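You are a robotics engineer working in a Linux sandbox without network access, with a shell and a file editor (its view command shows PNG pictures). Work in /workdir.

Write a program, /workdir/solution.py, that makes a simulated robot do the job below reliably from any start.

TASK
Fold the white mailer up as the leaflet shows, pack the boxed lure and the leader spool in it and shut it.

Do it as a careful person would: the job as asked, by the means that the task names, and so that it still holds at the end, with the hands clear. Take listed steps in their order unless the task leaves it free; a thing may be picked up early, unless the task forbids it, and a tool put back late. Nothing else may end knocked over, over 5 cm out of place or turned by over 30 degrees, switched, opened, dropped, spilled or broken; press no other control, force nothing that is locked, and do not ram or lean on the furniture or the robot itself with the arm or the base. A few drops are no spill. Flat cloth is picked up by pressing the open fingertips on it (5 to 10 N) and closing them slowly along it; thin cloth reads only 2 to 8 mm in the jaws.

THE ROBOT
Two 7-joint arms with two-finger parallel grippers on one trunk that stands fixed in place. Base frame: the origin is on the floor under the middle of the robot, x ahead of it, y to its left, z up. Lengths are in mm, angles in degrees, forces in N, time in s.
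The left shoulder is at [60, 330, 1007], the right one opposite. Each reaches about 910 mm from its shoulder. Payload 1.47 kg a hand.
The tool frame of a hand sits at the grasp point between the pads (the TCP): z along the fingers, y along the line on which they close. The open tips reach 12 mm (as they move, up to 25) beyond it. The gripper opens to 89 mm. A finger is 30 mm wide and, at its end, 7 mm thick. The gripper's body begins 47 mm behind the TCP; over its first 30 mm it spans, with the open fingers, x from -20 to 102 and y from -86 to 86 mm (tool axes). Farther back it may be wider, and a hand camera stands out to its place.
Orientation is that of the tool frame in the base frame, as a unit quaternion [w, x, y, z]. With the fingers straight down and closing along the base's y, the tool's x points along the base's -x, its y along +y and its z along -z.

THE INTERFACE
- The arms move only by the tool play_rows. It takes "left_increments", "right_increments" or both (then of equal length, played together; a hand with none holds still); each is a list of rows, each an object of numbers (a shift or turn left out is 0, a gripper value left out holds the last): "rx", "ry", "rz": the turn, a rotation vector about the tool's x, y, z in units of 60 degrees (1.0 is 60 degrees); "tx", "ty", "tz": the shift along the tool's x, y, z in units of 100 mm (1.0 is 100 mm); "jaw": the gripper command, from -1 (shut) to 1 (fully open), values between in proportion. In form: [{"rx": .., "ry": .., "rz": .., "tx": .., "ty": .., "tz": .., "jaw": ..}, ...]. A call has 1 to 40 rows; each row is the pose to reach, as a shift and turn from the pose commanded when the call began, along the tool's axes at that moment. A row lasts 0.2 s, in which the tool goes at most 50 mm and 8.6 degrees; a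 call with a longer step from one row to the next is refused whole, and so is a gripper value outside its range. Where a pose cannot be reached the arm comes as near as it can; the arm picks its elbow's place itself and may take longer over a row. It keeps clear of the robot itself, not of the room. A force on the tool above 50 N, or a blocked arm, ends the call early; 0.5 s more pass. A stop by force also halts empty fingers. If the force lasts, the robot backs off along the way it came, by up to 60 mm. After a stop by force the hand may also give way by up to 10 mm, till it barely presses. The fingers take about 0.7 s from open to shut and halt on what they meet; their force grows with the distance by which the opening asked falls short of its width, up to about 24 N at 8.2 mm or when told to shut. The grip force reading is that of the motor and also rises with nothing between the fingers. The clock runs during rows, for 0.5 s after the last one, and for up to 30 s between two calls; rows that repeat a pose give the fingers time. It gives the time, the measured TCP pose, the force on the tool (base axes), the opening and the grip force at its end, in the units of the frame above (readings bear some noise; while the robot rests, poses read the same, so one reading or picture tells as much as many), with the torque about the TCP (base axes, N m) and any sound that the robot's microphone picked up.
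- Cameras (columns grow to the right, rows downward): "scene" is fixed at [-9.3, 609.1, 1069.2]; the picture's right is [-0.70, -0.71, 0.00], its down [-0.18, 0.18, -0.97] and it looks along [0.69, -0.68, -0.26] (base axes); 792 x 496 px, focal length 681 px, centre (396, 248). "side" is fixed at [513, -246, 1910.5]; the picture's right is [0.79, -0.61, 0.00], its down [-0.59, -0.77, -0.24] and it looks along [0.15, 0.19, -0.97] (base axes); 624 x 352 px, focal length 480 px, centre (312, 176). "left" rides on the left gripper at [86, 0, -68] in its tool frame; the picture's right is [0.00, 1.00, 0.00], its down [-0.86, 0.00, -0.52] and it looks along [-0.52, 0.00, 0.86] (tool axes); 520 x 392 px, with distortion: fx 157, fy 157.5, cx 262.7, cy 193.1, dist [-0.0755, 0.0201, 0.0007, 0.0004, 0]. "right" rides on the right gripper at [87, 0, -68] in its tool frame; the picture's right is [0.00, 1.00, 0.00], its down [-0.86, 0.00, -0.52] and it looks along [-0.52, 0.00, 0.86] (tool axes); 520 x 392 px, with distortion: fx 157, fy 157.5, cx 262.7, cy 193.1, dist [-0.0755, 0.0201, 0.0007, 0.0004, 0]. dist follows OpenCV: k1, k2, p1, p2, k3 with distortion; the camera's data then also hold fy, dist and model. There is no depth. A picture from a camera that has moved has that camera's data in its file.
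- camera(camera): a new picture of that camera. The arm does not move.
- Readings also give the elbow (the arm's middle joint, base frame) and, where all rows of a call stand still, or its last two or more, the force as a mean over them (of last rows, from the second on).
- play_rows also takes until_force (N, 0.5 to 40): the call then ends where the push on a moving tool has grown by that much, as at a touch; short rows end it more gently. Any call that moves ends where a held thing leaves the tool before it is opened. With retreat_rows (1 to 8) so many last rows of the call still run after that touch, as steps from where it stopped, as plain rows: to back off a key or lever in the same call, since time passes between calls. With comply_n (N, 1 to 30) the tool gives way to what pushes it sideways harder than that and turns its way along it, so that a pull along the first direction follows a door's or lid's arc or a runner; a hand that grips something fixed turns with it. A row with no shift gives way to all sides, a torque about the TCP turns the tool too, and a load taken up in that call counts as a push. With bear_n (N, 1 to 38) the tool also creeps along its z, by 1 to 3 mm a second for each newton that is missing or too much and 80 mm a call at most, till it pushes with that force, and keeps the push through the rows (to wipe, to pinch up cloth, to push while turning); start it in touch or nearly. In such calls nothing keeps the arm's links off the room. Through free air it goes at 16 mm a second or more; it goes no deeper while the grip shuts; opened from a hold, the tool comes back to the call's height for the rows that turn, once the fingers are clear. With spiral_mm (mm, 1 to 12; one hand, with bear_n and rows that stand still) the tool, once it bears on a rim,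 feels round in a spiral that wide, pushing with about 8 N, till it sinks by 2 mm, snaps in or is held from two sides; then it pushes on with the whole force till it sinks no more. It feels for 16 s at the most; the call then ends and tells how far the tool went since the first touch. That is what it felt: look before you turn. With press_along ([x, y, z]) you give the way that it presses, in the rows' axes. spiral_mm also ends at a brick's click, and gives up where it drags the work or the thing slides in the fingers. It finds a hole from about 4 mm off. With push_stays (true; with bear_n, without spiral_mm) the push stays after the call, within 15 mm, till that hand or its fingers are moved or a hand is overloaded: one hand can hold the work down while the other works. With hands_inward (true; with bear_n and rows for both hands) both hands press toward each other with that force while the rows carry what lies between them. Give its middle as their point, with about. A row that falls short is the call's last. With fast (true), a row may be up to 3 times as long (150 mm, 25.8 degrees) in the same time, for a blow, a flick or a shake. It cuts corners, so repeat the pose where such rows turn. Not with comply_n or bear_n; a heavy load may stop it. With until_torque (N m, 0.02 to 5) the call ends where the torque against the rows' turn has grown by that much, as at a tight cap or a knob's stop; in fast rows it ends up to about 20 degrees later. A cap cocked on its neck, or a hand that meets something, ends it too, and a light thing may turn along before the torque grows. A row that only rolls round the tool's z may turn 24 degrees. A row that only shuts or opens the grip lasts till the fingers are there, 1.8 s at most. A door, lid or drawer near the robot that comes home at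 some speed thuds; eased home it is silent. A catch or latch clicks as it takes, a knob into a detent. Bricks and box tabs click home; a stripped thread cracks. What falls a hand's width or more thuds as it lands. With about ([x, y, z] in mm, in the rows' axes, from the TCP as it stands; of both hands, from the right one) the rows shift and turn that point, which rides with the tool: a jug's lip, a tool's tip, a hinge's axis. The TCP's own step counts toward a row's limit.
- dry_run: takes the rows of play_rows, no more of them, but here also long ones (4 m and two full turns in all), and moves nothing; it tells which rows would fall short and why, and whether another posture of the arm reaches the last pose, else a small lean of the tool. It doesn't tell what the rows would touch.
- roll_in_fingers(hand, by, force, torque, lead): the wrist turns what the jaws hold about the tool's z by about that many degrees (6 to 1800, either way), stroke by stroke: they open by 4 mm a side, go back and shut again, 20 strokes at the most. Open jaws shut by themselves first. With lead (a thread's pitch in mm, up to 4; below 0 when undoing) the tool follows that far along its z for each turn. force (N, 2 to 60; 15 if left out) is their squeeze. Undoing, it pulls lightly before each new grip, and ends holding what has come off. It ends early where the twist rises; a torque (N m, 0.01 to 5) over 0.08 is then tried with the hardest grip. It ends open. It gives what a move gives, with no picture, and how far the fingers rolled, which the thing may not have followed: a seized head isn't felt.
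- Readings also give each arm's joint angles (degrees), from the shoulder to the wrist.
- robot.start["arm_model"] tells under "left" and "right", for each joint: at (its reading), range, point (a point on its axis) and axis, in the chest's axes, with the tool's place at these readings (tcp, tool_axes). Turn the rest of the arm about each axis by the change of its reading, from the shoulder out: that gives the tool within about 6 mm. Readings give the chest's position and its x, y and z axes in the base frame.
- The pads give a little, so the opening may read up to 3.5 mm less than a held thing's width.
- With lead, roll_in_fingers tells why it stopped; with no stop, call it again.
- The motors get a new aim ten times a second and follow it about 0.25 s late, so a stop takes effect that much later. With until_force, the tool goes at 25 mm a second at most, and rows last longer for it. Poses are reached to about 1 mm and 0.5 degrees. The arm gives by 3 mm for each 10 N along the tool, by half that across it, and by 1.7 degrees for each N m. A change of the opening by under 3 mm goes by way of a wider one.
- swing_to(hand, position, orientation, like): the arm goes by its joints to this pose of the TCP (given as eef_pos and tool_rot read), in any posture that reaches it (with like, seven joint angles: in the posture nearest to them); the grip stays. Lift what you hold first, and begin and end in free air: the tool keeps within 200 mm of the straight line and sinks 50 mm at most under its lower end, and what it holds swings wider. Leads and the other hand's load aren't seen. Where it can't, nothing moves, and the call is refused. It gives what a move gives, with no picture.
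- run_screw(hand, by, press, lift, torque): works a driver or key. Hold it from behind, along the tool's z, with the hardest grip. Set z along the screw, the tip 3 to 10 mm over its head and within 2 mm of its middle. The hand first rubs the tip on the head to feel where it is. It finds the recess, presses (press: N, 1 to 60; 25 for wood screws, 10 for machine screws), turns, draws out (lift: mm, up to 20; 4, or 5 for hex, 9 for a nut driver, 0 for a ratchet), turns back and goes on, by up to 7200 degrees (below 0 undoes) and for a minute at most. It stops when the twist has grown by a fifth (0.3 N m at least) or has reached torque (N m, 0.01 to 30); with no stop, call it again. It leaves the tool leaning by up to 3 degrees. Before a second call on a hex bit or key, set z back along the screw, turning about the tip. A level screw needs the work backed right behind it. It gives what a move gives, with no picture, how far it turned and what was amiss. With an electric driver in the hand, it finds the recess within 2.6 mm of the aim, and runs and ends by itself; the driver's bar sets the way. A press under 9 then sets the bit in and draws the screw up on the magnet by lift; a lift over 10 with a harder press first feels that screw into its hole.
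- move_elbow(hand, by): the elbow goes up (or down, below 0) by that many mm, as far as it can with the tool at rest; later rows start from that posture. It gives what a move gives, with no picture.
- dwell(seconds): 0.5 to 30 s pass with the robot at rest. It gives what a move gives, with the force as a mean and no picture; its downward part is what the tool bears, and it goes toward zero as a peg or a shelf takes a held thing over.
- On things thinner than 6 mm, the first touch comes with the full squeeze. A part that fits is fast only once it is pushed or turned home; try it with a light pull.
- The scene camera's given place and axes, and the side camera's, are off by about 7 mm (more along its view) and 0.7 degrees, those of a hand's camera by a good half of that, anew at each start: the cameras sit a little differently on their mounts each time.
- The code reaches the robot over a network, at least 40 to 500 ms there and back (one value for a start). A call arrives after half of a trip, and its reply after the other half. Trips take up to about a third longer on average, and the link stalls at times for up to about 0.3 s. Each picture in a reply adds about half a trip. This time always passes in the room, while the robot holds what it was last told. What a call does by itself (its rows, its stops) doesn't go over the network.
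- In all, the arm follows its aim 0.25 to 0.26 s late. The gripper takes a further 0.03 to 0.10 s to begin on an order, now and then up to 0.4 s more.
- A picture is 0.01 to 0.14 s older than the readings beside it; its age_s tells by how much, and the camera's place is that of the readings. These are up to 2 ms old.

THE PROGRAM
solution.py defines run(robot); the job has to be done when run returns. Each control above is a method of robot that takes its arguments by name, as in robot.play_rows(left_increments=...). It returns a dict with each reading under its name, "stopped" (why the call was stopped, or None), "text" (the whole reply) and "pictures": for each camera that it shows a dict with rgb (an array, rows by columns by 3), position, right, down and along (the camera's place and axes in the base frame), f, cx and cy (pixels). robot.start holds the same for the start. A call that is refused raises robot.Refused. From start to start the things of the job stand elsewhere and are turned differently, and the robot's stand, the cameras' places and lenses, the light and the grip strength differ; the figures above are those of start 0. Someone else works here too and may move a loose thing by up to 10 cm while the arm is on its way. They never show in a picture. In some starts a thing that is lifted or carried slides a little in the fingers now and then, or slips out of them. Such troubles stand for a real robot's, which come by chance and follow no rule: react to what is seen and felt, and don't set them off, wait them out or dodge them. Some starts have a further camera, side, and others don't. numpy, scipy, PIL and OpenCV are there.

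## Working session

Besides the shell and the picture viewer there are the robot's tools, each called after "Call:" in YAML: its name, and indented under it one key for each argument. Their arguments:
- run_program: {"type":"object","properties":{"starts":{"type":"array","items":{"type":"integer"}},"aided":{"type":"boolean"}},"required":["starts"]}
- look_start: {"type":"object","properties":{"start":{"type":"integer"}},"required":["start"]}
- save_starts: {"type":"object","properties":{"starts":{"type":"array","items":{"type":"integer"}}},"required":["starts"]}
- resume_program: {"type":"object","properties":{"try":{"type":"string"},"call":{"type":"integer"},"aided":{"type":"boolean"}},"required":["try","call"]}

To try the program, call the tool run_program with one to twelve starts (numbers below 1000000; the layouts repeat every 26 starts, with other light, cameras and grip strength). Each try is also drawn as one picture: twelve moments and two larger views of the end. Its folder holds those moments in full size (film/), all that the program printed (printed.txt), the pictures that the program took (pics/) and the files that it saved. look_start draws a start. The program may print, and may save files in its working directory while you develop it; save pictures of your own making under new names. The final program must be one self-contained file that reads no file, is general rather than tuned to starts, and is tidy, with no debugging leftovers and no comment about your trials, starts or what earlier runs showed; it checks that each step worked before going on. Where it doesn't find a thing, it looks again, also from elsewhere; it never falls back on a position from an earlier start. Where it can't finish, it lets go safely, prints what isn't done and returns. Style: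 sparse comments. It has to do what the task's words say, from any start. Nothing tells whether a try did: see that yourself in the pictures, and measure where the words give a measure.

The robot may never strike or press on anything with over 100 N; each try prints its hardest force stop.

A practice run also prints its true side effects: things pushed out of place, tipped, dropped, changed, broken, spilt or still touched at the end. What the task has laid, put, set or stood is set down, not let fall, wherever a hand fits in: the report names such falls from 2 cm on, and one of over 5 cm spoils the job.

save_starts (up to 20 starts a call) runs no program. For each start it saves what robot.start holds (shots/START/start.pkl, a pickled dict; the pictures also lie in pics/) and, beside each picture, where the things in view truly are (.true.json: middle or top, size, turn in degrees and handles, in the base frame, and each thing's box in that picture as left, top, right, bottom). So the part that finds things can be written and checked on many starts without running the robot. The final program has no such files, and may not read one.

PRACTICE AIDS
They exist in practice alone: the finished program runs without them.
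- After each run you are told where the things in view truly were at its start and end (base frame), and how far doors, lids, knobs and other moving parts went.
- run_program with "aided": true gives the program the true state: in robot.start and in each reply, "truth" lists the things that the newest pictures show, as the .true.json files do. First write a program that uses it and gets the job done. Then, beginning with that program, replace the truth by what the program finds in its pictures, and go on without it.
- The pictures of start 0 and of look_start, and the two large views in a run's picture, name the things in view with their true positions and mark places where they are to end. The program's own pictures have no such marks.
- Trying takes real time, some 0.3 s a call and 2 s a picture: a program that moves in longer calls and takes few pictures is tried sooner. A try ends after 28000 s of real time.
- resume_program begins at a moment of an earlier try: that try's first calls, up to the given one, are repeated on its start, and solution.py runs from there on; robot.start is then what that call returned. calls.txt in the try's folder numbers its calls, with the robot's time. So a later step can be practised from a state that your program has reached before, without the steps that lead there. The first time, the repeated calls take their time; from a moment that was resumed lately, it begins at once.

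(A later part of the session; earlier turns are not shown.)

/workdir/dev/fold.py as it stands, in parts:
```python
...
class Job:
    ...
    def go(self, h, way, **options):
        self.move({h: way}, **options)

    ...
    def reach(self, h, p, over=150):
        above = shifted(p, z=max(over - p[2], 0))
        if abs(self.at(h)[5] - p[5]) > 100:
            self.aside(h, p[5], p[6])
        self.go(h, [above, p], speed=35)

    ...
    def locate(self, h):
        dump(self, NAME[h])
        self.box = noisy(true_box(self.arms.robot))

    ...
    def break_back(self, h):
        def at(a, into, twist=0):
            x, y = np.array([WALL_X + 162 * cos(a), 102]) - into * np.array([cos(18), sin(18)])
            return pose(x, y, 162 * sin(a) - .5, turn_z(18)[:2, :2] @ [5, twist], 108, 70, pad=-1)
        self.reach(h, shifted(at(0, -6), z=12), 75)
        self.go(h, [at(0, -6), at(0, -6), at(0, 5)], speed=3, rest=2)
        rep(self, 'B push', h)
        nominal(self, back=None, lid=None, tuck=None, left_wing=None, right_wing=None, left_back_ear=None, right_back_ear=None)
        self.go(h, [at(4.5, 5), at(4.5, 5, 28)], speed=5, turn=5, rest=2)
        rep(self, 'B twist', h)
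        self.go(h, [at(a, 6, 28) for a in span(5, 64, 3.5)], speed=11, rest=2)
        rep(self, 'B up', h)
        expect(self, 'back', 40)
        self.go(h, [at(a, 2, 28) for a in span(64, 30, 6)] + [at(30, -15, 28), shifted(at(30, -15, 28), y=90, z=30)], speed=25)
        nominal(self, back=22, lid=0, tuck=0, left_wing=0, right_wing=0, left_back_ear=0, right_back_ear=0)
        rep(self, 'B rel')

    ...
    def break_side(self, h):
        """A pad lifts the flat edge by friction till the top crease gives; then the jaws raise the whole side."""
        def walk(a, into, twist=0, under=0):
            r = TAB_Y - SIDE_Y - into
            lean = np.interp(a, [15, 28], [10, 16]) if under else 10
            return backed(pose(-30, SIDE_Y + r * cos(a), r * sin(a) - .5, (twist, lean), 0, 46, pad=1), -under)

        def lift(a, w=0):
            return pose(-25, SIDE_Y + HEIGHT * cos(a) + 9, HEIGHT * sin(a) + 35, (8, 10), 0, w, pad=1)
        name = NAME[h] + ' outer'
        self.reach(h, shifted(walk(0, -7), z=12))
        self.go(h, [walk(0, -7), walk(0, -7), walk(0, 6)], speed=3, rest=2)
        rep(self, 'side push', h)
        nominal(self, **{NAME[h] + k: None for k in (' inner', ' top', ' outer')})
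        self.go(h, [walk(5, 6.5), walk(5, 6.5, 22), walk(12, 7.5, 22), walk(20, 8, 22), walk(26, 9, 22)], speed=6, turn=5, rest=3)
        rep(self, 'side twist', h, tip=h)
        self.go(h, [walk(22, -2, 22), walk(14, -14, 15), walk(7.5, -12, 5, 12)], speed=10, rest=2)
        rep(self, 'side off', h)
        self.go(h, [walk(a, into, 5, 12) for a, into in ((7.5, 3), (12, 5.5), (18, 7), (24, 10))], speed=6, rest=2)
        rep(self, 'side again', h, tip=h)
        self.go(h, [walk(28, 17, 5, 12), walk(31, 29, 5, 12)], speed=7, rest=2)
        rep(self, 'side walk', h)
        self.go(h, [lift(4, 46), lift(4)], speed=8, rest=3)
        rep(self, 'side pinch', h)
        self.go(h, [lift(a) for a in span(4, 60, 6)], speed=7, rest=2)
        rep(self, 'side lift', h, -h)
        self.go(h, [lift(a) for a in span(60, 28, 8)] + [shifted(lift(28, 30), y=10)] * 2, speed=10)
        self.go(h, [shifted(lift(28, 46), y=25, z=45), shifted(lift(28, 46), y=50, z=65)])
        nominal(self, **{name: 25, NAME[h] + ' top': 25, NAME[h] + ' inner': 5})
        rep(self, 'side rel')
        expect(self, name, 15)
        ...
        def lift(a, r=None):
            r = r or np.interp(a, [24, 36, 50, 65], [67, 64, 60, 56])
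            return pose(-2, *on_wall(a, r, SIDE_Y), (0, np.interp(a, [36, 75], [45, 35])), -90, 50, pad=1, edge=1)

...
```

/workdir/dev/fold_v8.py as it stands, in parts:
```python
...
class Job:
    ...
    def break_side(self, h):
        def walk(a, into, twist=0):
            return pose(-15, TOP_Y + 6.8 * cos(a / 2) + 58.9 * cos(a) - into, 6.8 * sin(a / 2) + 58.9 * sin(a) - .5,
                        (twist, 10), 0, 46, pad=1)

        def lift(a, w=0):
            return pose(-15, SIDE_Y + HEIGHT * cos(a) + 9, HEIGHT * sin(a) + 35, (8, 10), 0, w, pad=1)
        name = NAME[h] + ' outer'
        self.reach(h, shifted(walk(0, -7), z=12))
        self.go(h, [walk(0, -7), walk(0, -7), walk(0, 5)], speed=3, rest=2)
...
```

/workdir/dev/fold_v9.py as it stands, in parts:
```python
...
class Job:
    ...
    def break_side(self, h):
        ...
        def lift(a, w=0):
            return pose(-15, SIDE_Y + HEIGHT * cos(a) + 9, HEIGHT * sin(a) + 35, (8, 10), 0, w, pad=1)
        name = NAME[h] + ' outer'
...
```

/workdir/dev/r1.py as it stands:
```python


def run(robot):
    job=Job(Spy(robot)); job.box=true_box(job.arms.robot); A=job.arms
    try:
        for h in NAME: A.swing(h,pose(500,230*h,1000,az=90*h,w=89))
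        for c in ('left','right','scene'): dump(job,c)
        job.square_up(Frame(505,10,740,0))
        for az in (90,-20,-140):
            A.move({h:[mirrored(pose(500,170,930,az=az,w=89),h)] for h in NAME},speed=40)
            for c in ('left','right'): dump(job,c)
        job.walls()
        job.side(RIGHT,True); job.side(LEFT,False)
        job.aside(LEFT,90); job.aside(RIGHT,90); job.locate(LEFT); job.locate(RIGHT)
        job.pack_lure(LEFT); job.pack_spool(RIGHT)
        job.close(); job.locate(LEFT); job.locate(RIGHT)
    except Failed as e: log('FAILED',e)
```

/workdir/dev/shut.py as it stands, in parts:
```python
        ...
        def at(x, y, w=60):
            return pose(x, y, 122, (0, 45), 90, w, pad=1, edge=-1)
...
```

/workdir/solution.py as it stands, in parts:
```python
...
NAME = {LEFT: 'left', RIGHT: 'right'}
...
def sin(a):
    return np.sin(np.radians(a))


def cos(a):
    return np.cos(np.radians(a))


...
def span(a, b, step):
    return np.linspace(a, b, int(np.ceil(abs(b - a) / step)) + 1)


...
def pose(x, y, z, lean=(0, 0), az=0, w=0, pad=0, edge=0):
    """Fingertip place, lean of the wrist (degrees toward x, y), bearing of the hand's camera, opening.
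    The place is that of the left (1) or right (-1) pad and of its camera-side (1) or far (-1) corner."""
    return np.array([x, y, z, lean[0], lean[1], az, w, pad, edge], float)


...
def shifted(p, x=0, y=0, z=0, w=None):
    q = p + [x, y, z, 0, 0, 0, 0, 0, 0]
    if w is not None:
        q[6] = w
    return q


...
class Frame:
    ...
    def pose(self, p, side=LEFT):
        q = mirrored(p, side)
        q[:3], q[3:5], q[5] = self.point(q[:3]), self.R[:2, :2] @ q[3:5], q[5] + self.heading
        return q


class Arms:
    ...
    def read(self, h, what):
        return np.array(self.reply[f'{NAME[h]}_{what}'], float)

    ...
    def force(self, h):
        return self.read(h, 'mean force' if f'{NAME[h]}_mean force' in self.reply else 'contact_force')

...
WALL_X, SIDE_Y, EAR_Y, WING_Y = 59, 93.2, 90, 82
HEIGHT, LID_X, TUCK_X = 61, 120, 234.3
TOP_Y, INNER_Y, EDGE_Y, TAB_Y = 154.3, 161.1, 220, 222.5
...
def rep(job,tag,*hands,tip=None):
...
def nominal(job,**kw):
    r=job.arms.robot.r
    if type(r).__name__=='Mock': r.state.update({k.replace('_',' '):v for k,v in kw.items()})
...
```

```bash
cd /workdir; for s in 105 110 113 126 108; do W=130 /workdir/lg 10 $s | head -8; done; W=130 ./lg 8 128; grep -h "side twist" runs/054*/log.txt | cut -c1-110; grep -h -A1 "side twist" runs/052*/log.txt | cut -c1-110 | head -24
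```

```text
== runs/054_start105
   err [ 1.2 -0.   0.1]
[84] side push: rF[-0.8 -4.7  0.8] w48
[85] side twist: rF[-0.9 -4.6  1.3] w47 tip[ -30.4 -207.5   53.5] ro=9 rt=14 ri=14 M[588, 16, 741, 1, 0]
[86] side off: rF[-0.1 -0.   0. ] w46 ro=1 rt=-1 ri=-1
[87] side again: rF[-0.1  0.3  0.1] w46 tip[ -29.9 -201.3   37.1]
[88] side walk: rF[-0.1 -0.  -0. ] w46
[89] side pinch: rF[-0.1 -0.2 -0.1] w0
== runs/054_start110
   err [-1.2  1.2  0. ]
[85] side push: rF[-0.3 -6.5  3.2] w48
[86] side twist: rF[ 0.5 -4.7  1.4] w47 tip[ -32.1 -208.1   52.3] ri=14 rt=15 ro=8 M[588, 11, 741, 0, 0]
[87] side off: rF[ 0.1 -0.2  0. ] w46 ri=-1 rt=-1 ro=1
[88] side again: rF[-0.1 -0.1  0.4] w46 tip[ -32.6 -200.7   36.5]
[89] side walk: rF[0.3 0.2 0.5] w46
[90] side pinch: rF[-0.1  0.  -0.1] w0 M[587, 9, 742, 0, 0]
== runs/054_start113
   err [ 2.4  1.1 -0.1]
[84] side push: rF[-1.4 -6.6  5.2] w47
[85] side twist: rF[-0.3 -5.3  2.1] w47 tip[ -30.6 -206.9   52.1] ro=7 rt=16 ri=15 M[589, 12, 741, 1, 0]
[86] side off: rF[ 0.   0.1 -0.1] w46 ro=0 rt=1 ri=-1
[87] side again: rF[-0.  -0.2  0. ] w46 tip[ -31.8 -200.8   36.6]
[88] side walk: rF[ 0.2  0.3 -0.1] w46
[89] side pinch: rF[-0.1  0.1  0. ] w0
== runs/054_start126
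[85] side push: rF[ 0.1 -6.3  2.6] w47
[86] side twist: rF[-0.2 -4.7  1.6] w47 tip[ -30.5 -208.2   52.3] ri=15 rt=18 ro=6 M[590, 13, 741, -1, 0]
[87] side off: rF[0.  0.3 0. ] w46 ri=-1 rt=3 ro=0
[88] side again: rF[ 0.1 -8.4  4. ] w48 tip[ -29.6 -209.9   38.7] ri=16 rt=18
[89] side walk: rF[ -1.7 -16.   15.8] w50 ri=42 rt=8 M[592, 19, 742, 0, 0]
[90] side pinch: rF[ -9.3 -16.7  33.5] w0 ri=66 rt=-1 M[594, 24, 742, 2, 0]
  [91] STOP stopped in row 9 (right hand): the held thing left the tool; the commanded pose is now the measured one
== runs/054_start108
   err [1.9 1.4 0.2]
[84] side push: rF[-0.3 -6.9  3.3] w48
[85] side twist: rF[-0.4 -4.9  1.6] w48 tip[ -30.2 -206.9   51.9] ri=15 rt=16 ro=7 M[592, 13, 741, 1, 0]
[86] side off: rF[ 0.1 -0.  -0.7] w46 ri=-1 rt=1 ro=0
[87] side again: rF[ 0.2 -0.   0.2] w46 tip[ -27.9 -200.1   36.9]
[88] side walk: rF[-0.1  0.1 -0.2] w46
[89] side pinch: rF[ 0.1 -0.3  0. ] w0 M[592, 11, 741, 0, 0]
== runs/054_start128
[34] F up: lF[-2.4  1.2 -2.9] w0 F=39 B=3 M[509, 12, 744, -3, 3]
[35] F flip: lF[-5.6 -0.6  8.9] w0 rfe=-13 F=141 lfe=-13 B=0 M[511, 13, 741, -4, 0]
[36] F rel: rfe=-1 F=74 lfe=-1
   err [ 0.9  1.7 -0.4]
[41] B push: lF[ 3.8  0.7 -0.1] w71
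[42] B twist: lF[ 0.1 -0.3  0. ] w70
[43] B up: lF[-0.4  0.2  0.5] w70
FAILED back=0.1
[85] side twist: rF[-0.9 -4.6  1.3] w47 tip[ -30.4 -207.5   53.5] ro=9 rt=14 ri=14 M[588, 16, 741, 1, 0]
[85] side twist: rF[-0.4 -4.9  1.6] w48 tip[ -30.2 -206.9   51.9] ri=15 rt=16 ro=7 M[592, 13, 741, 1, 0]
[86] side twist: rF[ 0.5 -4.7  1.4] w47 tip[ -32.1 -208.1   52.3] ri=14 rt=15 ro=8 M[588, 11, 741, 0, 0]
[85] side twist: rF[-0.7 -4.5  1.5] w47 tip[ -30.4 -207.9   52.5] ro=7 rt=16 ri=15 M[588, 13, 741, 1, 0]
[85] side twist: rF[-0.3 -5.3  2.1] w47 tip[ -30.6 -206.9   52.1] ro=7 rt=16 ri=15 M[589, 12, 741, 1, 0]
[83] side twist: rF[ 0.1 -5.   1.9] w47 tip[ -32.  -207.9   52.5] ro=7 rt=17 ri=15 M[590, 12, 741, 0, 0]
[85] side twist: rF[-0.5 -5.   1.3] w47 tip[ -29.1 -208.4   51. ] ro=8 rt=14 ri=14 M[589, 13, 741, 1, 0]
[86] side twist: rF[-0.2 -4.3  1.1] w47 tip[ -27.  -208.6   52.3] ro=9 ri=13 rt=14 M[591, 13, 741, 0, 0]
[89] side twist: rF[-0.6 -4.4  1.6] w47 tip[ -28.6 -207.6   52. ] ro=8 rt=16 ri=15 M[591, 14, 741, 0, 0]
[85] side twist: rF[-0.5 -4.5  1.1] w48 tip[ -28.  -207.7   51.7] ro=9 ri=13 rt=14
[86] side twist: rF[-0.2 -4.7  1.6] w47 tip[ -30.5 -208.2   52.3] ri=15 rt=18 ro=6 M[590, 13, 741, -1, 0]
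[79] side twist: rF[ 0.8 -3.7  1.3] w46 ro=9 ri=15 rt=20 M[588, 13, 741, 1, 0]
[80] side walk: rF[ 0.1 -1.5  0.8] w46 ro=6 ri=12 rt=54
--
[120] side twist: lF[0.8 3.8 1.3] w47 li=15 lt=20 lo=10 M[589, 6, 741, 0, 0]
[121] side walk: lF[-1.9  4.9  6.4] w47 lt=53 lo=-0
--
[73] side twist: rF[ 1.3 -4.2  1.2] w47 ri=14 rt=15 ro=12 M[589, 13, 742, 0, 0]
[74] side walk: rF[ 0.2 -2.1  0.5] w46 ri=12 rt=50 ro=7
--
[114] side twist: lF[1.1 3.8 1.2] w47 li=14 lt=16 lo=12
[115] side walk: lF[-0.   1.4  0.5] w46 li=12 lt=49 lo=8
--
[73] side twist: rF[ 0.4 -3.1  0.6] w47 ro=12 rt=15 ri=14 M[590, 11, 742, 1, 0]
[74] side walk: rF[-0.  -1.2  0.3] w46 ro=7 rt=50 ri=12
--
[113] side twist: lF[0.2 3.2 1.4] w47 lo=9 lt=21 li=15 M[588, 5, 741, 0, 0]
[114] side walk: lF[-0.4  1.4  0.5] w46 lo=7 lt=51 li=11
--
[73] side twist: rF[ 0.3 -3.9  1.4] w47 ri=14 rt=15 ro=12 M[589, 15, 741, 0, 0]
[74] side walk: rF[-0.3 -1.5  0.6] w46 rt=49 ro=7
--
[114] side twist: lF[0.8 4.1 1.4] w46 lt=18 li=15 lo=10 M[589, 10, 742, -1, 0]
[115] side walk: lF[0.2 1.6 0.8] w46 lt=52 li=13 lo=6
--
```

```bash
cd /workdir/dev; python3 - <<'E'
s=open('fold.py').read()
a=s.index("        def walk(a, into, twist=0, under=0):"); b=s.index("        def lift(a, w=0):")
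s=s[:a]+'''        def walk(a, into, twist=0):
            r = EDGE_Y - SIDE_Y - into
            return pose(-15, SIDE_Y + r * cos(a), r * sin(a) - .5, (twist, 10), 0, 46, pad=1)

        def under(y, z):
            return pose(-15, y, z, (8, 14), 0, 46, pad=1)

'''+s[b:]
a=s.index("        self.reach(h, shifted(walk(0, -7), z=12))"); b=s.index("        self.go(h, [lift(4, 46), lift(4)]")
s=s[:a]+'''        self.reach(h, shifted(walk(0, -9), z=12))
        self.go(h, [walk(0, -9), walk(0, -9), walk(0, 5)], speed=3, rest=2)
        rep(self, 'side push', h)
        nominal(self, **{NAME[h] + k: None for k in (' inner', ' top', ' outer')})
        self.go(h, [walk(5, 6.5), walk(5, 6.5, 25), walk(12, 7.5, 25), walk(20, 8, 22), walk(28, 9.5, 17)], speed=6, turn=5, rest=2)
        rep(self, 'side twist', h)
        self.go(h, [walk(32, 16, 15), walk(36, 27, 12)], speed=7, rest=2)
        rep(self, 'side walk', h)
        self.go(h, [under(205, 62), under(235, 45), under(230, 10)], speed=14, rest=1)
        rep(self, 'side off', h)
        self.go(h, [under(214, 10), under(204, 26), under(186, 36)], speed=7, rest=2)
        rep(self, 'side again', h)
'''+s[b:]
s=s.replace("return pose(-25, SIDE_Y + HEIGHT * cos(a) + 9","return pose(-15, SIDE_Y + HEIGHT * cos(a) + 9")
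a=s.index("        self.reach(h, shifted(at(0, -6), z=12), 75)"); b=s.index("        self.go(h, [at(a, 6, 28) for a in span(5, 64")
s=s[:a]+'''        for into in (6, 8, 10):
            self.reach(h, shifted(at(0, -6), z=12), 75)
            self.go(h, [at(0, -6), at(0, -6), at(0, into)], speed=3, rest=2)
            rep(self, 'B push', h)
            nominal(self, back=None, lid=None, tuck=None, left_wing=None, right_wing=None, left_back_ear=None, right_back_ear=None)
            self.go(h, [at(4.5, into), at(4.5, into, 28)], speed=5, turn=5, rest=2)
            rep(self, 'B twist', h)
            if np.linalg.norm(self.arms.force(h)[:2]) > 1.2 or hasattr(self.arms.robot.r, 'note'):
                break
            self.go(h, [at(15, -10, 20)])
            self.locate(h)
'''+s[b:]
s=s.replace("[at(a, 6, 28) for a in span(5, 64","[at(a, into, 28) for a in span(5, 64")
open('fold.py','w').write(s)
E
./mk fold.py pack.py shut.py r1.py; python3 -c "import ast;ast.parse(open('/workdir/solution.py').read())"; grep -h "B push\|B twist" /workdir/runs/054*/log.txt | cut -c1-80 | paste - - | head -12
```

```text
[41] B push: lF[6.2 2.6 0.2] w72 M[510, 17, 741, -3, 0]	[42] B twist: lF[ 2.9  2.1 -0.1] w71 B=4 L=3
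[41] B push: lF[5.5 3.  0. ] w71 M[513, 2, 741, -2, 0]	[42] B twist: lF[ 4.1  2.4 -0.2] w71 B=2 L=2
[41] B push: lF[4.2 1.2 0. ] w71	[42] B twist: lF[ 3.3  0.8 -0.1] w71 B=2 L=2
[41] B push: lF[5.8 2.2 0.1] w71	[42] B twist: lF[ 3.3  0.8 -0.1] w71 B=3 L=3 M[512, 10, 741, 1, 0]
[41] B push: lF[5.9 2.3 0.1] w72	[42] B twist: lF[ 2.8  1.6 -0.2] w71 B=4 L=3 M[507, 14, 741, -1, 0]
[41] B push: lF[5.7 2.2 0.2] w71	[42] B twist: lF[ 3.9  1.  -0.1] w71 B=4 L=3
[41] B push: lF[5.7 1.8 1.1] w71	[42] B twist: lF[ 3.4  1.1 -0.5] w71 B=3 L=3 M[514, 21, 741, -3, 0]
[41] B push: lF[6. 2. 0.] w72	[42] B twist: lF[ 4.8  1.4 -0.2] w71 B=3 L=3 M[507, 5, 741, 0, 0]
[46] B push: lF[6.1 2.8 0.1] w71	[47] B twist: lF[ 3.7  1.3 -0.1] w71 B=4 L=3 M[510, 22, 741, -1, 0]
[41] B push: lF[ 5.5  2.  -0.1] w72	[42] B twist: lF[ 4.   1.2 -0.3] w71 B=4 L=3
[41] B push: lF[5.5 2.  0.1] w71	[42] B twist: lF[ 3.1  1.1 -0.1] w71 B=3 L=3 M[509, 18, 741, -1, 0]
[41] B push: lF[ 3.8  0.7 -0.1] w71	[42] B twist: lF[ 0.1 -0.3  0. ] w70
```

Call:
run_program:
  starts: [105,110,113,116,119,126,128,111]
  aided: true

```text
start 105: the program ran to its end; ended at 610 s after 266 calls; force stops 0; side effects: none; picture: runs/055_start105/film.png
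truly, at the start (base frame, mm): white mailer middle [579.0, -59.0, 741.0], turned -63.0 degrees; boxed lure middle [621.0, 326.0, 749.0], turned -151.0 degrees; white mailer inside top [583.0, -58.0, 743.0], turned -63.0 degrees; leader spool middle [573.0, -346.0, 748.0], turned -125.0 degrees; white mailer left inner wall middle [492.0, 111.0, 741.0], turned to 0.0 degrees (shut 90.0, open 0.0); white mailer left wall top middle [507.0, 81.0, 741.0], turned to 0.0 degrees (shut 90.0, open 0.0); white mailer left outer wall middle [523.0, 51.0, 741.0], turned to -0.0 degrees (shut 90.0, open 0.0); white mailer left front ear middle [448.0, 4.0, 741.0], turned to -0.0 degrees (shut 90.0, open 0.0); white mailer left back ear middle [605.0, 84.0, 741.0], turned to 0.0 degrees (shut 90.0, open 0.0); white mailer left lid wing middle [691.0, 115.0, 741.0], turned to 0.0 degrees (shut 90.0, open 0.0); white mailer front wall middle [500.0, -100.0, 741.0], turned to 0.0 degrees (shut 90.0, open 0.0); white mailer right front ear middle [554.0, -203.0, 741.0], turned to -0.0 degrees (shut 90.0, open 0.0); white mailer back wall middle [659.0, -19.0, 741.0], turned to -0.0 degrees (shut 90.0, open 0.0); white mailer lid middle [737.0, 22.0, 741.0], turned to -0.0 degrees (shut 90.0, open 0.0); white mailer right outer wall middle [636.0, -170.0, 741.0], turned to -0.0 degrees (shut 90.0, open 0.0); white mailer right wall top middle [651.0, -200.0, 741.0], turned to 0.0 degrees (shut 90.0, open 0.0)
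truly, at the end (base frame, mm): white mailer middle [538.0, 9.0, 741.0], turned -91.0 degrees; boxed lure middle [566.0, 7.0, 752.0], turned -92.0 degrees; white mailer inside top [542.0, 9.0, 743.0], turned -91.0 degrees; leader spool middle [516.0, 11.0, 751.0], turned -84.0 degrees; white mailer left wall top middle [540.0, 99.0, 803.0], turned to 81.6 degrees (shut 90.0, open 0.0); white mailer left lid wing middle [540.0, 87.0, 778.0], turned to 101.8 degrees (shut 90.0, open 0.0); white mailer left inner wall middle [540.0, 96.0, 773.0], turned to 97.7 degrees (shut 90.0, open 0.0); white mailer left outer wall middle [540.0, 103.0, 772.0], turned to 89.6 degrees (shut 90.0, open 0.0); white mailer lid middle [538.0, 9.0, 800.0], turned to 91.0 degrees (shut 90.0, open 0.0); white mailer tuck flap middle [481.0, 10.0, 771.0], turned to 88.5 degrees (shut 90.0, open 0.0); white mailer front wall middle [478.0, 10.0, 772.0], turned to 89.1 degrees (shut 90.0, open 0.0); white mailer back wall middle [596.0, 8.0, 772.0], turned to 91.3 degrees (shut 90.0, open 0.0); white mailer right wall top middle [536.0, -81.0, 803.0], turned to 80.4 degrees (shut 90.0, open 0.0); white mailer right lid wing middle [536.0, -68.0, 778.0], turned to 101.6 degrees (shut 90.0, open 0.0); white mailer right inner wall middle [536.0, -77.0, 774.0], turned to 98.9 degrees (shut 90.0, open 0.0); white mailer right outer wall middle [536.0, -84.0, 772.0], turned to 89.6 degrees (shut 90.0, open 0.0)
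truly, parts that move: white mailer left inner wall turns from 90 (shut) to 0 (open) degrees: 0 at the start, -0.2 to 108.2 on the way, 97.7 at the end; white mailer left wall top turns from 90 (shut) to 0 (open) degrees: 0 at the start, 0 to 96.6 on the way, 81.6 at the end; white mailer left outer wall turns from 90 (shut) to 0 (open) degrees: -0 at the start, -0 to 90.4 on the way, 89.6 at the end; white mailer left front ear turns from 90 (shut) to 0 (open) degrees: -0 at the start, -13.1 to 144.6 on the way, 90 at the end; white mailer left back ear turns from 90 (shut) to 0 (open) degrees: 0 at the start, -75.1 to 145.6 on the way, 90 at the end; white mailer left lid wing turns from 90 (shut) to 0 (open) degrees: 0 at the start, -0.4 to 172 on the way, 101.8 at the end; white mailer front wall turns from 90 (shut) to 0 (open) degrees: 0 at the start, -0.1 to 141.2 on the way, 89.1 at the end; white mailer right front ear turns from 90 (shut) to 0 (open) degrees: -0 at the start, -13.1 to 153.5 on the way, 89.5 at the end

start 110: the program ran to its end; ended at 322 s after 139 calls; force stops 1, the hardest at 50 N; side effects: mailer front is still touched; picture: runs/055_start110/film.png
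truly, at the start (base frame, mm): white mailer middle [580.0, 48.0, 741.0], turned -107.0 degrees; boxed lure middle [741.0, 325.0, 749.0], turned -150.0 degrees; white mailer inside top [583.0, 46.0, 743.0], turned -107.0 degrees; leader spool middle [647.0, -311.0, 748.0], turned 83.0 degrees; white mailer right inner wall middle [522.0, -135.0, 741.0], turned to 0.0 degrees (shut 90.0, open 0.0); white mailer right wall top middle [532.0, -103.0, 741.0], turned to 0.0 degrees (shut 90.0, open 0.0); white mailer right front ear middle [461.0, -37.0, 741.0], turned to -0.0 degrees (shut 90.0, open 0.0); white mailer right outer wall middle [542.0, -71.0, 741.0], turned to -0.0 degrees (shut 90.0, open 0.0); white mailer right back ear middle [629.0, -90.0, 741.0], turned to 0.0 degrees (shut 90.0, open 0.0); white mailer front wall middle [494.0, 74.0, 741.0], turned to 0.0 degrees (shut 90.0, open 0.0); white mailer right lid wing middle [718.0, -106.0, 741.0], turned to 0.0 degrees (shut 90.0, open 0.0); white mailer back wall middle [665.0, 21.0, 741.0], turned to -0.0 degrees (shut 90.0, open 0.0)
truly, at the end (base frame, mm): white mailer middle [586.0, 13.0, 742.0], turned -88.0 degrees; boxed lure middle [741.0, 325.0, 749.0], turned -150.0 degrees; white mailer inside top [590.0, 13.0, 743.0], turned -88.0 degrees; leader spool middle [647.0, -311.0, 748.0], turned 83.0 degrees; white mailer right front ear middle [556.0, -78.0, 771.0], turned to 89.5 degrees (shut 90.0, open 0.0); white mailer front wall middle [526.0, 11.0, 772.0], turned to 89.1 degrees (shut 90.0, open 0.0); white mailer right wall top middle [589.0, -77.0, 803.0], turned to 80.4 degrees (shut 90.0, open 0.0); white mailer right inner wall middle [589.0, -73.0, 774.0], turned to 98.8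 degrees (shut 90.0, open 0.0); white mailer right outer wall middle [589.0, -80.0, 772.0], turned to 89.6 degrees (shut 90.0, open 0.0); white mailer left inner wall middle [580.0, 184.0, 796.0], turned to 2.2 degrees (shut 90.0, open 0.0); white mailer left wall top middle [580.0, 164.0, 769.0], turned to 28.9 degrees (shut 90.0, open 0.0); white mailer right back ear middle [625.0, -76.0, 773.0], turned to 89.5 degrees (shut 90.0, open 0.0); white mailer left outer wall middle [582.0, 134.0, 754.0], turned to 23.4 degrees (shut 90.0, open 0.0); white mailer back wall middle [648.0, 15.0, 772.0], turned to 84.3 degrees (shut 90.0, open 0.0); white mailer left front ear middle [549.0, 106.0, 771.0], turned to 80.9 degrees (shut 90.0, open 0.0); white mailer lid middle [656.0, 15.0, 860.0], turned to 0.4 degrees (shut 90.0, open 0.0)
truly, parts that move: white mailer right inner wall turns from 90 (shut) to 0 (open) degrees: 0 at the start, -1.2 to 100.2 on the way, 98.8 at the end; white mailer right wall top turns from 90 (shut) to 0 (open) degrees: 0 at the start, -0.8 to 98 on the way, 80.4 at the end; white mailer right front ear turns from 90 (shut) to 0 (open) degrees: -0 at the start, -15.9 to 146.5 on the way, 89.5 at the end; white mailer right outer wall turns from 90 (shut) to 0 (open) degrees: -0 at the start, -0 to 90.4 on the way, 89.6 at the end; white mailer right back ear turns from 90 (shut) to 0 (open) degrees: 0 at the start, -75 to 144.5 on the way, 89.5 at the end; white mailer front wall turns from 90 (shut) to 0 (open) degrees: 0 at the start, 0 to 142.4 on the way, 89.1 at the end; white mailer right lid wing turns from 90 (shut) to 0 (open) degrees: 0 at the start, 0 to 0 on the way, 0 at the end; white mailer back wall turns from 90 (shut)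 to 0 (open) degrees: -0 at the start, -0 to 161.5 on the way, 84.3 at the end

start 113: the program ran to its end; ended at 694 s after 276 calls; force stops 0; side effects: none; picture: runs/055_start113/film.png
truly, at the start (base frame, mm): white mailer middle [535.0, -35.0, 741.0], turned -82.0 degrees; boxed lure middle [816.0, 393.0, 749.0], turned 71.0 degrees; white mailer inside top [539.0, -34.0, 743.0], turned -82.0 degrees; leader spool middle [712.0, -311.0, 748.0], turned 57.0 degrees; white mailer right front ear middle [464.0, -162.0, 741.0], turned to -0.0 degrees (shut 90.0, open 0.0); white mailer right outer wall middle [553.0, -158.0, 741.0], turned to -0.0 degrees (shut 90.0, open 0.0); white mailer front wall middle [447.0, -47.0, 741.0], turned to 0.0 degrees (shut 90.0, open 0.0); white mailer right wall top middle [558.0, -191.0, 741.0], turned to 0.0 degrees (shut 90.0, open 0.0); white mailer right inner wall middle [562.0, -224.0, 741.0], turned to 0.0 degrees (shut 90.0, open 0.0); white mailer right back ear middle [639.0, -137.0, 741.0], turned to 0.0 degrees (shut 90.0, open 0.0); white mailer left front ear middle [432.0, 68.0, 741.0], turned to -0.0 degrees (shut 90.0, open 0.0); white mailer back wall middle [624.0, -22.0, 741.0], turned to -0.0 degrees (shut 90.0, open 0.0); white mailer left outer wall middle [518.0, 88.0, 741.0], turned to -0.0 degrees (shut 90.0, open 0.0); white mailer right lid wing middle [727.0, -113.0, 741.0], turned to 0.0 degrees (shut 90.0, open 0.0); white mailer left wall top middle [513.0, 122.0, 741.0], turned to 0.0 degrees (shut 90.0, open 0.0); white mailer left back ear middle [606.0, 93.0, 741.0], turned to 0.0 degrees (shut 90.0, open 0.0)
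truly, at the end (base frame, mm): white mailer middle [533.0, 8.0, 741.0], turned -91.0 degrees; boxed lure middle [554.0, 6.0, 752.0], turned 88.0 degrees; white mailer inside top [537.0, 8.0, 743.0], turned -91.0 degrees; leader spool middle [510.0, 10.0, 761.0], turned 97.0 degrees; white mailer left lid wing middle [531.0, 85.0, 819.0], turned to 101.9 degrees (shut 90.0, open 0.0); white mailer left wall top middle [533.0, 98.0, 803.0], turned to 81.1 degrees (shut 90.0, open 0.0); white mailer left inner wall middle [533.0, 94.0, 774.0], turned to 98.1 degrees (shut 90.0, open 0.0); white mailer left outer wall middle [534.0, 101.0, 772.0], turned to 90.0 degrees (shut 90.0, open 0.0); white mailer lid middle [544.0, 8.0, 837.0], turned to 52.3 degrees (shut 90.0, open 0.0); white mailer tuck flap middle [472.0, 9.0, 863.0], turned to 53.1 degrees (shut 90.0, open 0.0); white mailer back wall middle [591.0, 8.0, 772.0], turned to 91.3 degrees (shut 90.0, open 0.0); white mailer front wall middle [474.0, 9.0, 772.0], turned to 89.7 degrees (shut 90.0, open 0.0); white mailer right lid wing middle [530.0, -69.0, 819.0], turned to 101.9 degrees (shut 90.0, open 0.0); white mailer right wall top middle [532.0, -82.0, 803.0], turned to 81.1 degrees (shut 90.0, open 0.0); white mailer right inner wall middle [532.0, -78.0, 774.0], turned to 98.2 degrees (shut 90.0, open 0.0); white mailer right outer wall middle [532.0, -85.0, 772.0], turned to 89.6 degrees (shut 90.0, open 0.0)
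truly, parts that move: white mailer right front ear turns from 90 (shut) to 0 (open) degrees: -0 at the start, -16.9 to 149.7 on the way, 89.5 at the end; white mailer right outer wall turns from 90 (shut) to 0 (open) degrees: -0 at the start, -0 to 90.4 on the way, 89.6 at the end; white mailer front wall turns from 90 (shut) to 0 (open) degrees: 0 at the start, 0 to 142.7 on the way, 89.7 at the end; white mailer right wall top turns from 90 (shut) to 0 (open) degrees: 0 at the start, -0.7 to 93 on the way, 81.1 at the end; white mailer right inner wall turns from 90 (shut) to 0 (open) degrees: 0 at the start, -0.4 to 100.3 on the way, 98.2 at the end; white mailer right back ear turns from 90 (shut) to 0 (open) degrees: 0 at the start, -75.1 to 145 on the way, 89.5 at the end; white mailer left front ear turns from 90 (shut) to 0 (open) degrees: -0 at the start, -16.9 to 147.8 on the way, 90 at the end; white mailer back wall turns from 90 (shut) to 0 (open) degrees: -0 at the start, -0 to 161.5 on the way, 91.3 at the end

start 116: the program ran to its end; ended at 210 s after 95 calls; force stops 1, the hardest at 50 N; side effects: mailer front is still touched; picture: runs/055_start116/film.png
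truly, at the start (base frame, mm): white mailer middle [570.0, 113.0, 741.0], turned -86.0 degrees; boxed lure middle [769.0, 363.0, 749.0], turned 66.0 degrees; white mailer inside top [574.0, 113.0, 743.0], turned -86.0 degrees; leader spool middle [783.0, -180.0, 748.0], turned 110.0 degrees
truly, at the end (base frame, mm): white mailer middle [586.0, 12.0, 741.0], turned -91.0 degrees; boxed lure middle [769.0, 363.0, 749.0], turned 66.0 degrees; white mailer inside top [590.0, 12.0, 743.0], turned -91.0 degrees; leader spool middle [783.0, -180.0, 748.0], turned 110.0 degrees; white mailer front wall middle [526.0, 12.0, 772.0], turned to 89.6 degrees (shut 90.0, open 0.0); white mailer left front ear middle [527.0, 129.0, 771.0], turned to -0.6 degrees (shut 90.0, open 0.0); white mailer right inner wall middle [584.0, -161.0, 793.0], turned to 2.2 degrees (shut 90.0, open 0.0); white mailer right wall top middle [584.0, -140.0, 767.0], turned to 28.5 degrees (shut 90.0, open 0.0); white mailer left outer wall middle [587.0, 136.0, 742.0], turned to 0.7 degrees (shut 90.0, open 0.0); white mailer back wall middle [648.0, 11.0, 772.0], turned to 83.9 degrees (shut 90.0, open 0.0); white mailer right outer wall middle [584.0, -110.0, 753.0], turned to 21.7 degrees (shut 90.0, open 0.0); white mailer left wall top middle [587.0, 170.0, 742.0], turned to 0.1 degrees (shut 90.0, open 0.0); white mailer right front ear middle [551.0, -82.0, 771.0], turned to 81.5 degrees (shut 90.0, open 0.0); white mailer lid middle [656.0, 11.0, 859.0], turned to 0.8 degrees (shut 90.0, open 0.0); white mailer left back ear middle [665.0, 122.0, 769.0], turned to -37.4 degrees (shut 90.0, open 0.0); white mailer left lid wing middle [657.0, 116.0, 860.0], turned to 0.4 degrees (shut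 90.0, open 0.0)
truly, parts that move: white mailer left front ear turns from 90 (shut) to 0 (open) degrees: -0 at the start, -13.9 to 0.1 on the way, -0.6 at the end; white mailer left outer wall turns from 90 (shut) to 0 (open) degrees: -0 at the start, -0 to 2.4 on the way, 0.7 at the end; white mailer left wall top turns from 90 (shut) to 0 (open) degrees: 0 at the start, 0 to 0.1 on the way, 0.1 at the end; white mailer left inner wall turns from 90 (shut) to 0 (open) degrees: 0 at the start, 0 to 0 on the way, -0 at the end; white mailer front wall turns from 90 (shut) to 0 (open) degrees: 0 at the start, 0 to 141.6 on the way, 89.6 at the end; white mailer left back ear turns from 90 (shut) to 0 (open) degrees: 0 at the start, -74 to 0.1 on the way, -37.4 at the end; white mailer back wall turns from 90 (shut) to 0 (open) degrees: -0 at the start, -0 to 161.2 on the way, 83.9 at the end; white mailer right front ear turns from 90 (shut) to 0 (open) degrees: -0 at the start, -13.9 to 150.8 on the way, 81.5 at the end

start 119: the program ran to its end; ended at 660 s after 274 calls; force stops 0; side effects: none; picture: runs/055_start119/film.png
truly, at the start (base frame, mm): white mailer middle [608.0, 117.0, 741.0], turned -75.0 degrees; boxed lure middle [673.0, 495.0, 749.0], turned -123.0 degrees; white mailer inside top [611.0, 118.0, 743.0], turned -75.0 degrees; leader spool middle [739.0, -189.0, 748.0], turned 8.0 degrees; white mailer left inner wall middle [558.0, 301.0, 741.0], turned to 0.0 degrees (shut 90.0, open 0.0); white mailer left wall top middle [566.0, 269.0, 741.0], turned to 0.0 degrees (shut 90.0, open 0.0); white mailer left front ear middle [492.0, 206.0, 741.0], turned to -0.0 degrees (shut 90.0, open 0.0); white mailer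 left outer wall middle [575.0, 237.0, 741.0], turned to -0.0 degrees (shut 90.0, open 0.0); white mailer left back ear middle [662.0, 252.0, 741.0], turned to 0.0 degrees (shut 90.0, open 0.0); white mailer front wall middle [522.0, 94.0, 741.0], turned to 0.0 degrees (shut 90.0, open 0.0); white mailer left lid wing middle [752.0, 265.0, 741.0], turned to 0.0 degrees (shut 90.0, open 0.0)
truly, at the end (base frame, mm): white mailer middle [540.0, 10.0, 741.0], turned -91.0 degrees; boxed lure middle [572.0, 13.0, 752.0], turned -91.0 degrees; white mailer inside top [544.0, 10.0, 743.0], turned -91.0 degrees; leader spool middle [519.0, 10.0, 751.0], turned 46.0 degrees; white mailer left wall top middle [542.0, 100.0, 803.0], turned to 80.8 degrees (shut 90.0, open 0.0); white mailer left lid wing middle [542.0, 87.0, 778.0], turned to 101.7 degrees (shut 90.0, open 0.0); white mailer left inner wall middle [542.0, 96.0, 774.0], turned to 98.5 degrees (shut 90.0, open 0.0); white mailer left outer wall middle [542.0, 103.0, 772.0], turned to 89.6 degrees (shut 90.0, open 0.0); white mailer lid middle [541.0, 10.0, 800.0], turned to 91.0 degrees (shut 90.0, open 0.0); white mailer tuck flap middle [484.0, 11.0, 771.0], turned to 88.5 degrees (shut 90.0, open 0.0); white mailer front wall middle [481.0, 11.0, 772.0], turned to 89.1 degrees (shut 90.0, open 0.0); white mailer back wall middle [599.0, 9.0, 772.0], turned to 91.3 degrees (shut 90.0, open 0.0); white mailer right wall top middle [538.0, -80.0, 803.0], turned to 80.8 degrees (shut 90.0, open 0.0); white mailer right inner wall middle [539.0, -76.0, 774.0], turned to 98.5 degrees (shut 90.0, open 0.0); white mailer right outer wall middle [538.0, -84.0, 772.0], turned to 89.6 degrees (shut 90.0, open 0.0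)
truly, parts that move: white mailer left inner wall turns from 90 (shut) to 0 (open) degrees: 0 at the start, 0 to 108.7 on the way, 98.5 at the end; white mailer left wall top turns from 90 (shut) to 0 (open) degrees: 0 at the start, 0 to 92.9 on the way, 80.8 at the end; white mailer left front ear turns from 90 (shut) to 0 (open) degrees: -0 at the start, -15.7 to 146.5 on the way, 89.5 at the end; white mailer left outer wall turns from 90 (shut) to 0 (open) degrees: -0 at the start, -0 to 90.4 on the way, 89.6 at the end; white mailer left back ear turns from 90 (shut) to 0 (open) degrees: 0 at the start, -76 to 142 on the way, 89.5 at the end; white mailer front wall turns from 90 (shut) to 0 (open) degrees: 0 at the start, 0 to 142.4 on the way, 89.1 at the end; white mailer left lid wing turns from 90 (shut) to 0 (open) degrees: 0 at the start, -0.7 to 172 on the way, 101.7 at the end; white mailer back wall turns from 90 (shut) to 0 (open) degrees: -0 at the start, -0 to 161.7 on the way, 91.3 at the end

start 126: the program ran to its end; ended at 636 s after 269 calls; force stops 0; side effects: none; picture: runs/055_start126/film.png
truly, at the start (base frame, mm): white mailer middle [579.0, 60.0, 741.0], turned -95.0 degrees; boxed lure middle [778.0, 314.0, 749.0], turned -4.0 degrees; white mailer inside top [582.0, 59.0, 743.0], turned -95.0 degrees; leader spool middle [721.0, -222.0, 748.0], turned 112.0 degrees; white mailer right inner wall middle [563.0, -131.0, 741.0], turned to 0.0 degrees (shut 90.0, open 0.0); white mailer right wall top middle [566.0, -98.0, 741.0], turned to 0.0 degrees (shut 90.0, open 0.0); white mailer right back ear middle [657.0, -63.0, 741.0], turned to 0.0 degrees (shut 90.0, open 0.0); white mailer right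 outer wall middle [568.0, -64.0, 741.0], turned to -0.0 degrees (shut 90.0, open 0.0); white mailer right lid wing middle [748.0, -59.0, 741.0], turned to 0.0 degrees (shut 90.0, open 0.0); white mailer right front ear middle [481.0, -49.0, 741.0], turned to -0.0 degrees (shut 90.0, open 0.0); white mailer back wall middle [668.0, 52.0, 741.0], turned to -0.0 degrees (shut 90.0, open 0.0); white mailer lid middle [755.0, 45.0, 741.0], turned to -0.0 degrees (shut 90.0, open 0.0); white mailer front wall middle [490.0, 67.0, 741.0], turned to 0.0 degrees (shut 90.0, open 0.0); white mailer tuck flap middle [839.0, 38.0, 741.0], turned to -0.0 degrees (shut 90.0, open 0.0); white mailer left back ear middle [676.0, 168.0, 741.0], turned to 0.0 degrees (shut 90.0, open 0.0); white mailer left lid wing middle [765.0, 149.0, 741.0], turned to 0.0 degrees (shut 90.0, open 0.0)
truly, at the end (base frame, mm): white mailer middle [540.0, 10.0, 741.0], turned -92.0 degrees; boxed lure middle [566.0, 12.0, 752.0], turned 89.0 degrees; white mailer inside top [544.0, 10.0, 743.0], turned -92.0 degrees; leader spool middle [517.0, 12.0, 760.0], turned 150.0 degrees; white mailer left wall top middle [543.0, 100.0, 803.0], turned to 81.3 degrees (shut 90.0, open 0.0); white mailer left lid wing middle [542.0, 88.0, 778.0], turned to 101.7 degrees (shut 90.0, open 0.0); white mailer left inner wall middle [542.0, 97.0, 774.0], turned to 97.9 degrees (shut 90.0, open 0.0); white mailer left outer wall middle [543.0, 104.0, 772.0], turned to 89.6 degrees (shut 90.0, open 0.0); white mailer lid middle [540.0, 10.0, 800.0], turned to 91.0 degrees (shut 90.0, open 0.0); white mailer tuck flap middle [483.0, 12.0, 771.0], turned to 88.5 degrees (shut 90.0, open 0.0); white mailer front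 wall middle [480.0, 12.0, 772.0], turned to 89.1 degrees (shut 90.0, open 0.0); white mailer back wall middle [598.0, 8.0, 772.0], turned to 91.3 degrees (shut 90.0, open 0.0); white mailer right wall top middle [537.0, -80.0, 803.0], turned to 80.9 degrees (shut 90.0, open 0.0); white mailer right lid wing middle [538.0, -67.0, 778.0], turned to 101.9 degrees (shut 90.0, open 0.0); white mailer right inner wall middle [537.0, -76.0, 774.0], turned to 98.4 degrees (shut 90.0, open 0.0); white mailer right outer wall middle [537.0, -83.0, 772.0], turned to 89.6 degrees (shut 90.0, open 0.0)
truly, parts that move: white mailer right inner wall turns from 90 (shut) to 0 (open) degrees: 0 at the start, 0 to 102.7 on the way, 98.4 at the end; white mailer right wall top turns from 90 (shut) to 0 (open) degrees: 0 at the start, -0.8 to 93.7 on the way, 80.9 at the end; white mailer right back ear turns from 90 (shut) to 0 (open) degrees: 0 at the start, -75.4 to 144.2 on the way, 89.5 at the end; white mailer right outer wall turns from 90 (shut) to 0 (open) degrees: -0 at the start, -0 to 90.4 on the way, 89.6 at the end; white mailer right lid wing turns from 90 (shut) to 0 (open) degrees: 0 at the start, 0 to 172 on the way, 101.9 at the end; white mailer right front ear turns from 90 (shut) to 0 (open) degrees: -0 at the start, -18.6 to 148.9 on the way, 89.5 at the end; white mailer back wall turns from 90 (shut) to 0 (open) degrees: -0 at the start, -0 to 161.6 on the way, 91.3 at the end; white mailer lid turns from 90 (shut) to 0 (open) degrees: -0 at the start, -5.9 to 91.1 on the way, 91 at the end

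start 128: the program ran to its end; ended at 247 s after 95 calls; force stops 1, the hardest at 50 N; side effects: mailer front is still touched; picture: runs/055_start128/film.png
truly, at the start (base frame, mm): white mailer middle [595.0, 76.0, 741.0], turned -110.0 degrees; boxed lure middle [843.0, 330.0, 749.0], turned -83.0 degrees; white mailer inside top [599.0, 75.0, 743.0], turned -110.0 degrees; leader spool middle [661.0, -278.0, 748.0], turned 81.0 degrees; white mailer right inner wall middle [529.0, -103.0, 741.0], turned to 0.0 degrees (shut 90.0, open 0.0); white mailer right wall top middle [541.0, -72.0, 741.0], turned to 0.0 degrees (shut 90.0, open 0.0); white mailer right front ear middle [472.0, -3.0, 741.0], turned to -0.0 degrees (shut 90.0, open 0.0); white mailer right outer wall middle [552.0, -40.0, 741.0], turned to -0.0 degrees (shut 90.0, open 0.0); white mailer right back ear middle [638.0, -63.0, 741.0], turned to 0.0 degrees (shut 90.0, open 0.0); white mailer front wall middle [511.0, 107.0, 741.0], turned to 0.0 degrees (shut 90.0, open 0.0); white mailer left front ear middle [552.0, 215.0, 741.0], turned to -0.0 degrees (shut 90.0, open 0.0); white mailer right lid wing middle [726.0, -83.0, 741.0], turned to 0.0 degrees (shut 90.0, open 0.0); white mailer back wall middle [679.0, 45.0, 741.0], turned to -0.0 degrees (shut 90.0, open 0.0); white mailer left outer wall middle [637.0, 192.0, 741.0], turned to -0.0 degrees (shut 90.0, open 0.0); white mailer left wall top middle [649.0, 224.0, 741.0], turned to 0.0 degrees (shut 90.0, open 0.0); white mailer left inner wall middle [661.0, 256.0, 741.0], turned to 0.0 degrees (shut 90.0, open 0.0)
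truly, at the end (base frame, mm): white mailer middle [590.0, 10.0, 742.0], turned -90.0 degrees; boxed lure middle [843.0, 330.0, 749.0], turned -83.0 degrees; white mailer inside top [594.0, 10.0, 743.0], turned -90.0 degrees; leader spool middle [661.0, -278.0, 748.0], turned 81.0 degrees; white mailer front wall middle [531.0, 10.0, 772.0], turned to 89.1 degrees (shut 90.0, open 0.0); white mailer left front ear middle [529.0, 126.0, 771.0], turned to -2.8 degrees (shut 90.0, open 0.0); white mailer right inner wall middle [590.0, -161.0, 795.0], turned to 4.9 degrees (shut 90.0, open 0.0); white mailer right wall top middle [590.0, -142.0, 768.0], turned to 27.6 degrees (shut 90.0, open 0.0); white mailer left outer wall middle [590.0, 134.0, 742.0], turned to 0.8 degrees (shut 90.0, open 0.0); white mailer right outer wall middle [590.0, -111.0, 753.0], turned to 22.7 degrees (shut 90.0, open 0.0); white mailer back wall middle [652.0, 10.0, 772.0], turned to 83.7 degrees (shut 90.0, open 0.0); white mailer left wall top middle [590.0, 168.0, 742.0], turned to 0.0 degrees (shut 90.0, open 0.0); white mailer right front ear middle [556.0, -84.0, 771.0], turned to 80.6 degrees (shut 90.0, open 0.0); white mailer lid middle [661.0, 10.0, 859.0], turned to 0.9 degrees (shut 90.0, open 0.0); white mailer left back ear middle [669.0, 120.0, 769.0], turned to -40.0 degrees (shut 90.0, open 0.0); white mailer left lid wing middle [661.0, 115.0, 860.0], turned to 0.3 degrees (shut 90.0, open 0.0)
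truly, parts that move: white mailer right inner wall turns from 90 (shut) to 0 (open) degrees: 0 at the start, 0 to 17.2 on the way, 4.9 at the end; white mailer right wall top turns from 90 (shut) to 0 (open) degrees: 0 at the start, -0.7 to 55.5 on the way, 27.6 at the end; white mailer right front ear turns from 90 (shut) to 0 (open) degrees: -0 at the start, -16.6 to 151 on the way, 80.6 at the end; white mailer right outer wall turns from 90 (shut) to 0 (open) degrees: -0 at the start, -0.1 to 56.1 on the way, 22.7 at the end; white mailer right back ear turns from 90 (shut) to 0 (open) degrees: 0 at the start, -75.4 to 143.5 on the way, 75.9 at the end; white mailer front wall turns from 90 (shut) to 0 (open) degrees: 0 at the start, 0 to 142.6 on the way, 89.1 at the end; white mailer left front ear turns from 90 (shut) to 0 (open) degrees: -0 at the start, -16.6 to 0.1 on the way, -2.8 at the end; white mailer right lid wing turns from 90 (shut) to 0 (open) degrees: 0 at the start, 0 to 0 on the way, 0 at the end

start 111: the program ran to its end; ended at 363 s after 138 calls; force stops 1, the hardest at 50 N; side effects: mailer front is still touched; picture: runs/055_start111/film.png
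truly, at the start (base frame, mm): white mailer middle [570.0, 0.0, 741.0], turned -69.0 degrees; boxed lure middle [686.0, 269.0, 749.0], turned 107.0 degrees; white mailer inside top [573.0, 2.0, 743.0], turned -69.0 degrees; leader spool middle [769.0, -155.0, 748.0], turned -3.0 degrees; white mailer right front ear middle [529.0, -140.0, 741.0], turned to -0.0 degrees (shut 90.0, open 0.0); white mailer front wall middle [486.0, -32.0, 741.0], turned to 0.0 degrees (shut 90.0, open 0.0); white mailer right outer wall middle [614.0, -116.0, 741.0], turned to -0.0 degrees (shut 90.0, open 0.0); white mailer right wall top middle [626.0, -147.0, 741.0], turned to 0.0 degrees (shut 90.0, open 0.0); white mailer right inner wall middle [638.0, -178.0, 741.0], turned to 0.0 degrees (shut 90.0, open 0.0); white mailer left front ear middle [446.0, 77.0, 741.0], turned to -0.0 degrees (shut 90.0, open 0.0); white mailer right back ear middle [694.0, -77.0, 741.0], turned to 0.0 degrees (shut 90.0, open 0.0); white mailer left outer wall middle [525.0, 116.0, 741.0], turned to -0.0 degrees (shut 90.0, open 0.0); white mailer back wall middle [653.0, 32.0, 741.0], turned to -0.0 degrees (shut 90.0, open 0.0)
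truly, at the end (base frame, mm): white mailer middle [584.0, 15.0, 742.0], turned -90.0 degrees; boxed lure middle [686.0, 269.0, 749.0], turned 107.0 degrees; white mailer inside top [588.0, 15.0, 743.0], turned -90.0 degrees; leader spool middle [769.0, -155.0, 748.0], turned -3.0 degrees; white mailer front wall middle [525.0, 15.0, 772.0], turned to 89.2 degrees (shut 90.0, open 0.0); white mailer right front ear middle [551.0, -75.0, 771.0], turned to 89.5 degrees (shut 90.0, open 0.0); white mailer right wall top middle [584.0, -75.0, 803.0], turned to 80.6 degrees (shut 90.0, open 0.0); white mailer right inner wall middle [584.0, -72.0, 774.0], turned to 98.6 degrees (shut 90.0, open 0.0); white mailer right outer wall middle [584.0, -79.0, 772.0], turned to 89.6 degrees (shut 90.0, open 0.0); white mailer left inner wall middle [583.0, 186.0, 796.0], turned to 2.2 degrees (shut 90.0, open 0.0); white mailer left wall top middle [583.0, 166.0, 769.0], turned to 27.7 degrees (shut 90.0, open 0.0); white mailer right back ear middle [620.0, -75.0, 773.0], turned to 89.5 degrees (shut 90.0, open 0.0); white mailer left outer wall middle [583.0, 136.0, 754.0], turned to 24.3 degrees (shut 90.0, open 0.0); white mailer back wall middle [646.0, 15.0, 772.0], turned to 84.8 degrees (shut 90.0, open 0.0); white mailer left front ear middle [550.0, 109.0, 771.0], turned to 81.3 degrees (shut 90.0, open 0.0); white mailer lid middle [653.0, 15.0, 860.0], turned to 0.4 degrees (shut 90.0, open 0.0)
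truly, parts that move: white mailer right front ear turns from 90 (shut) to 0 (open) degrees: -0 at the start, -15.5 to 152.3 on the way, 89.5 at the end; white mailer front wall turns from 90 (shut) to 0 (open) degrees: 0 at the start, 0 to 142.3 on the way, 89.2 at the end; white mailer right outer wall turns from 90 (shut) to 0 (open) degrees: -0 at the start, -0.1 to 90.4 on the way, 89.6 at the end; white mailer right wall top turns from 90 (shut) to 0 (open) degrees: 0 at the start, -0.8 to 96.4 on the way, 80.6 at the end; white mailer right inner wall turns from 90 (shut) to 0 (open) degrees: 0 at the start, 0 to 100.4 on the way, 98.6 at the end; white mailer left front ear turns from 90 (shut) to 0 (open) degrees: -0 at the start, -15.5 to 147.5 on the way, 81.3 at the end; white mailer right back ear turns from 90 (shut) to 0 (open) degrees: 0 at the start, -75.4 to 144 on the way, 89.5 at the end; white mailer left outer wall turns from 90 (shut) to 0 (open) degrees: -0 at the start, -0 to 56.8 on the way, 24.3 at the end
```

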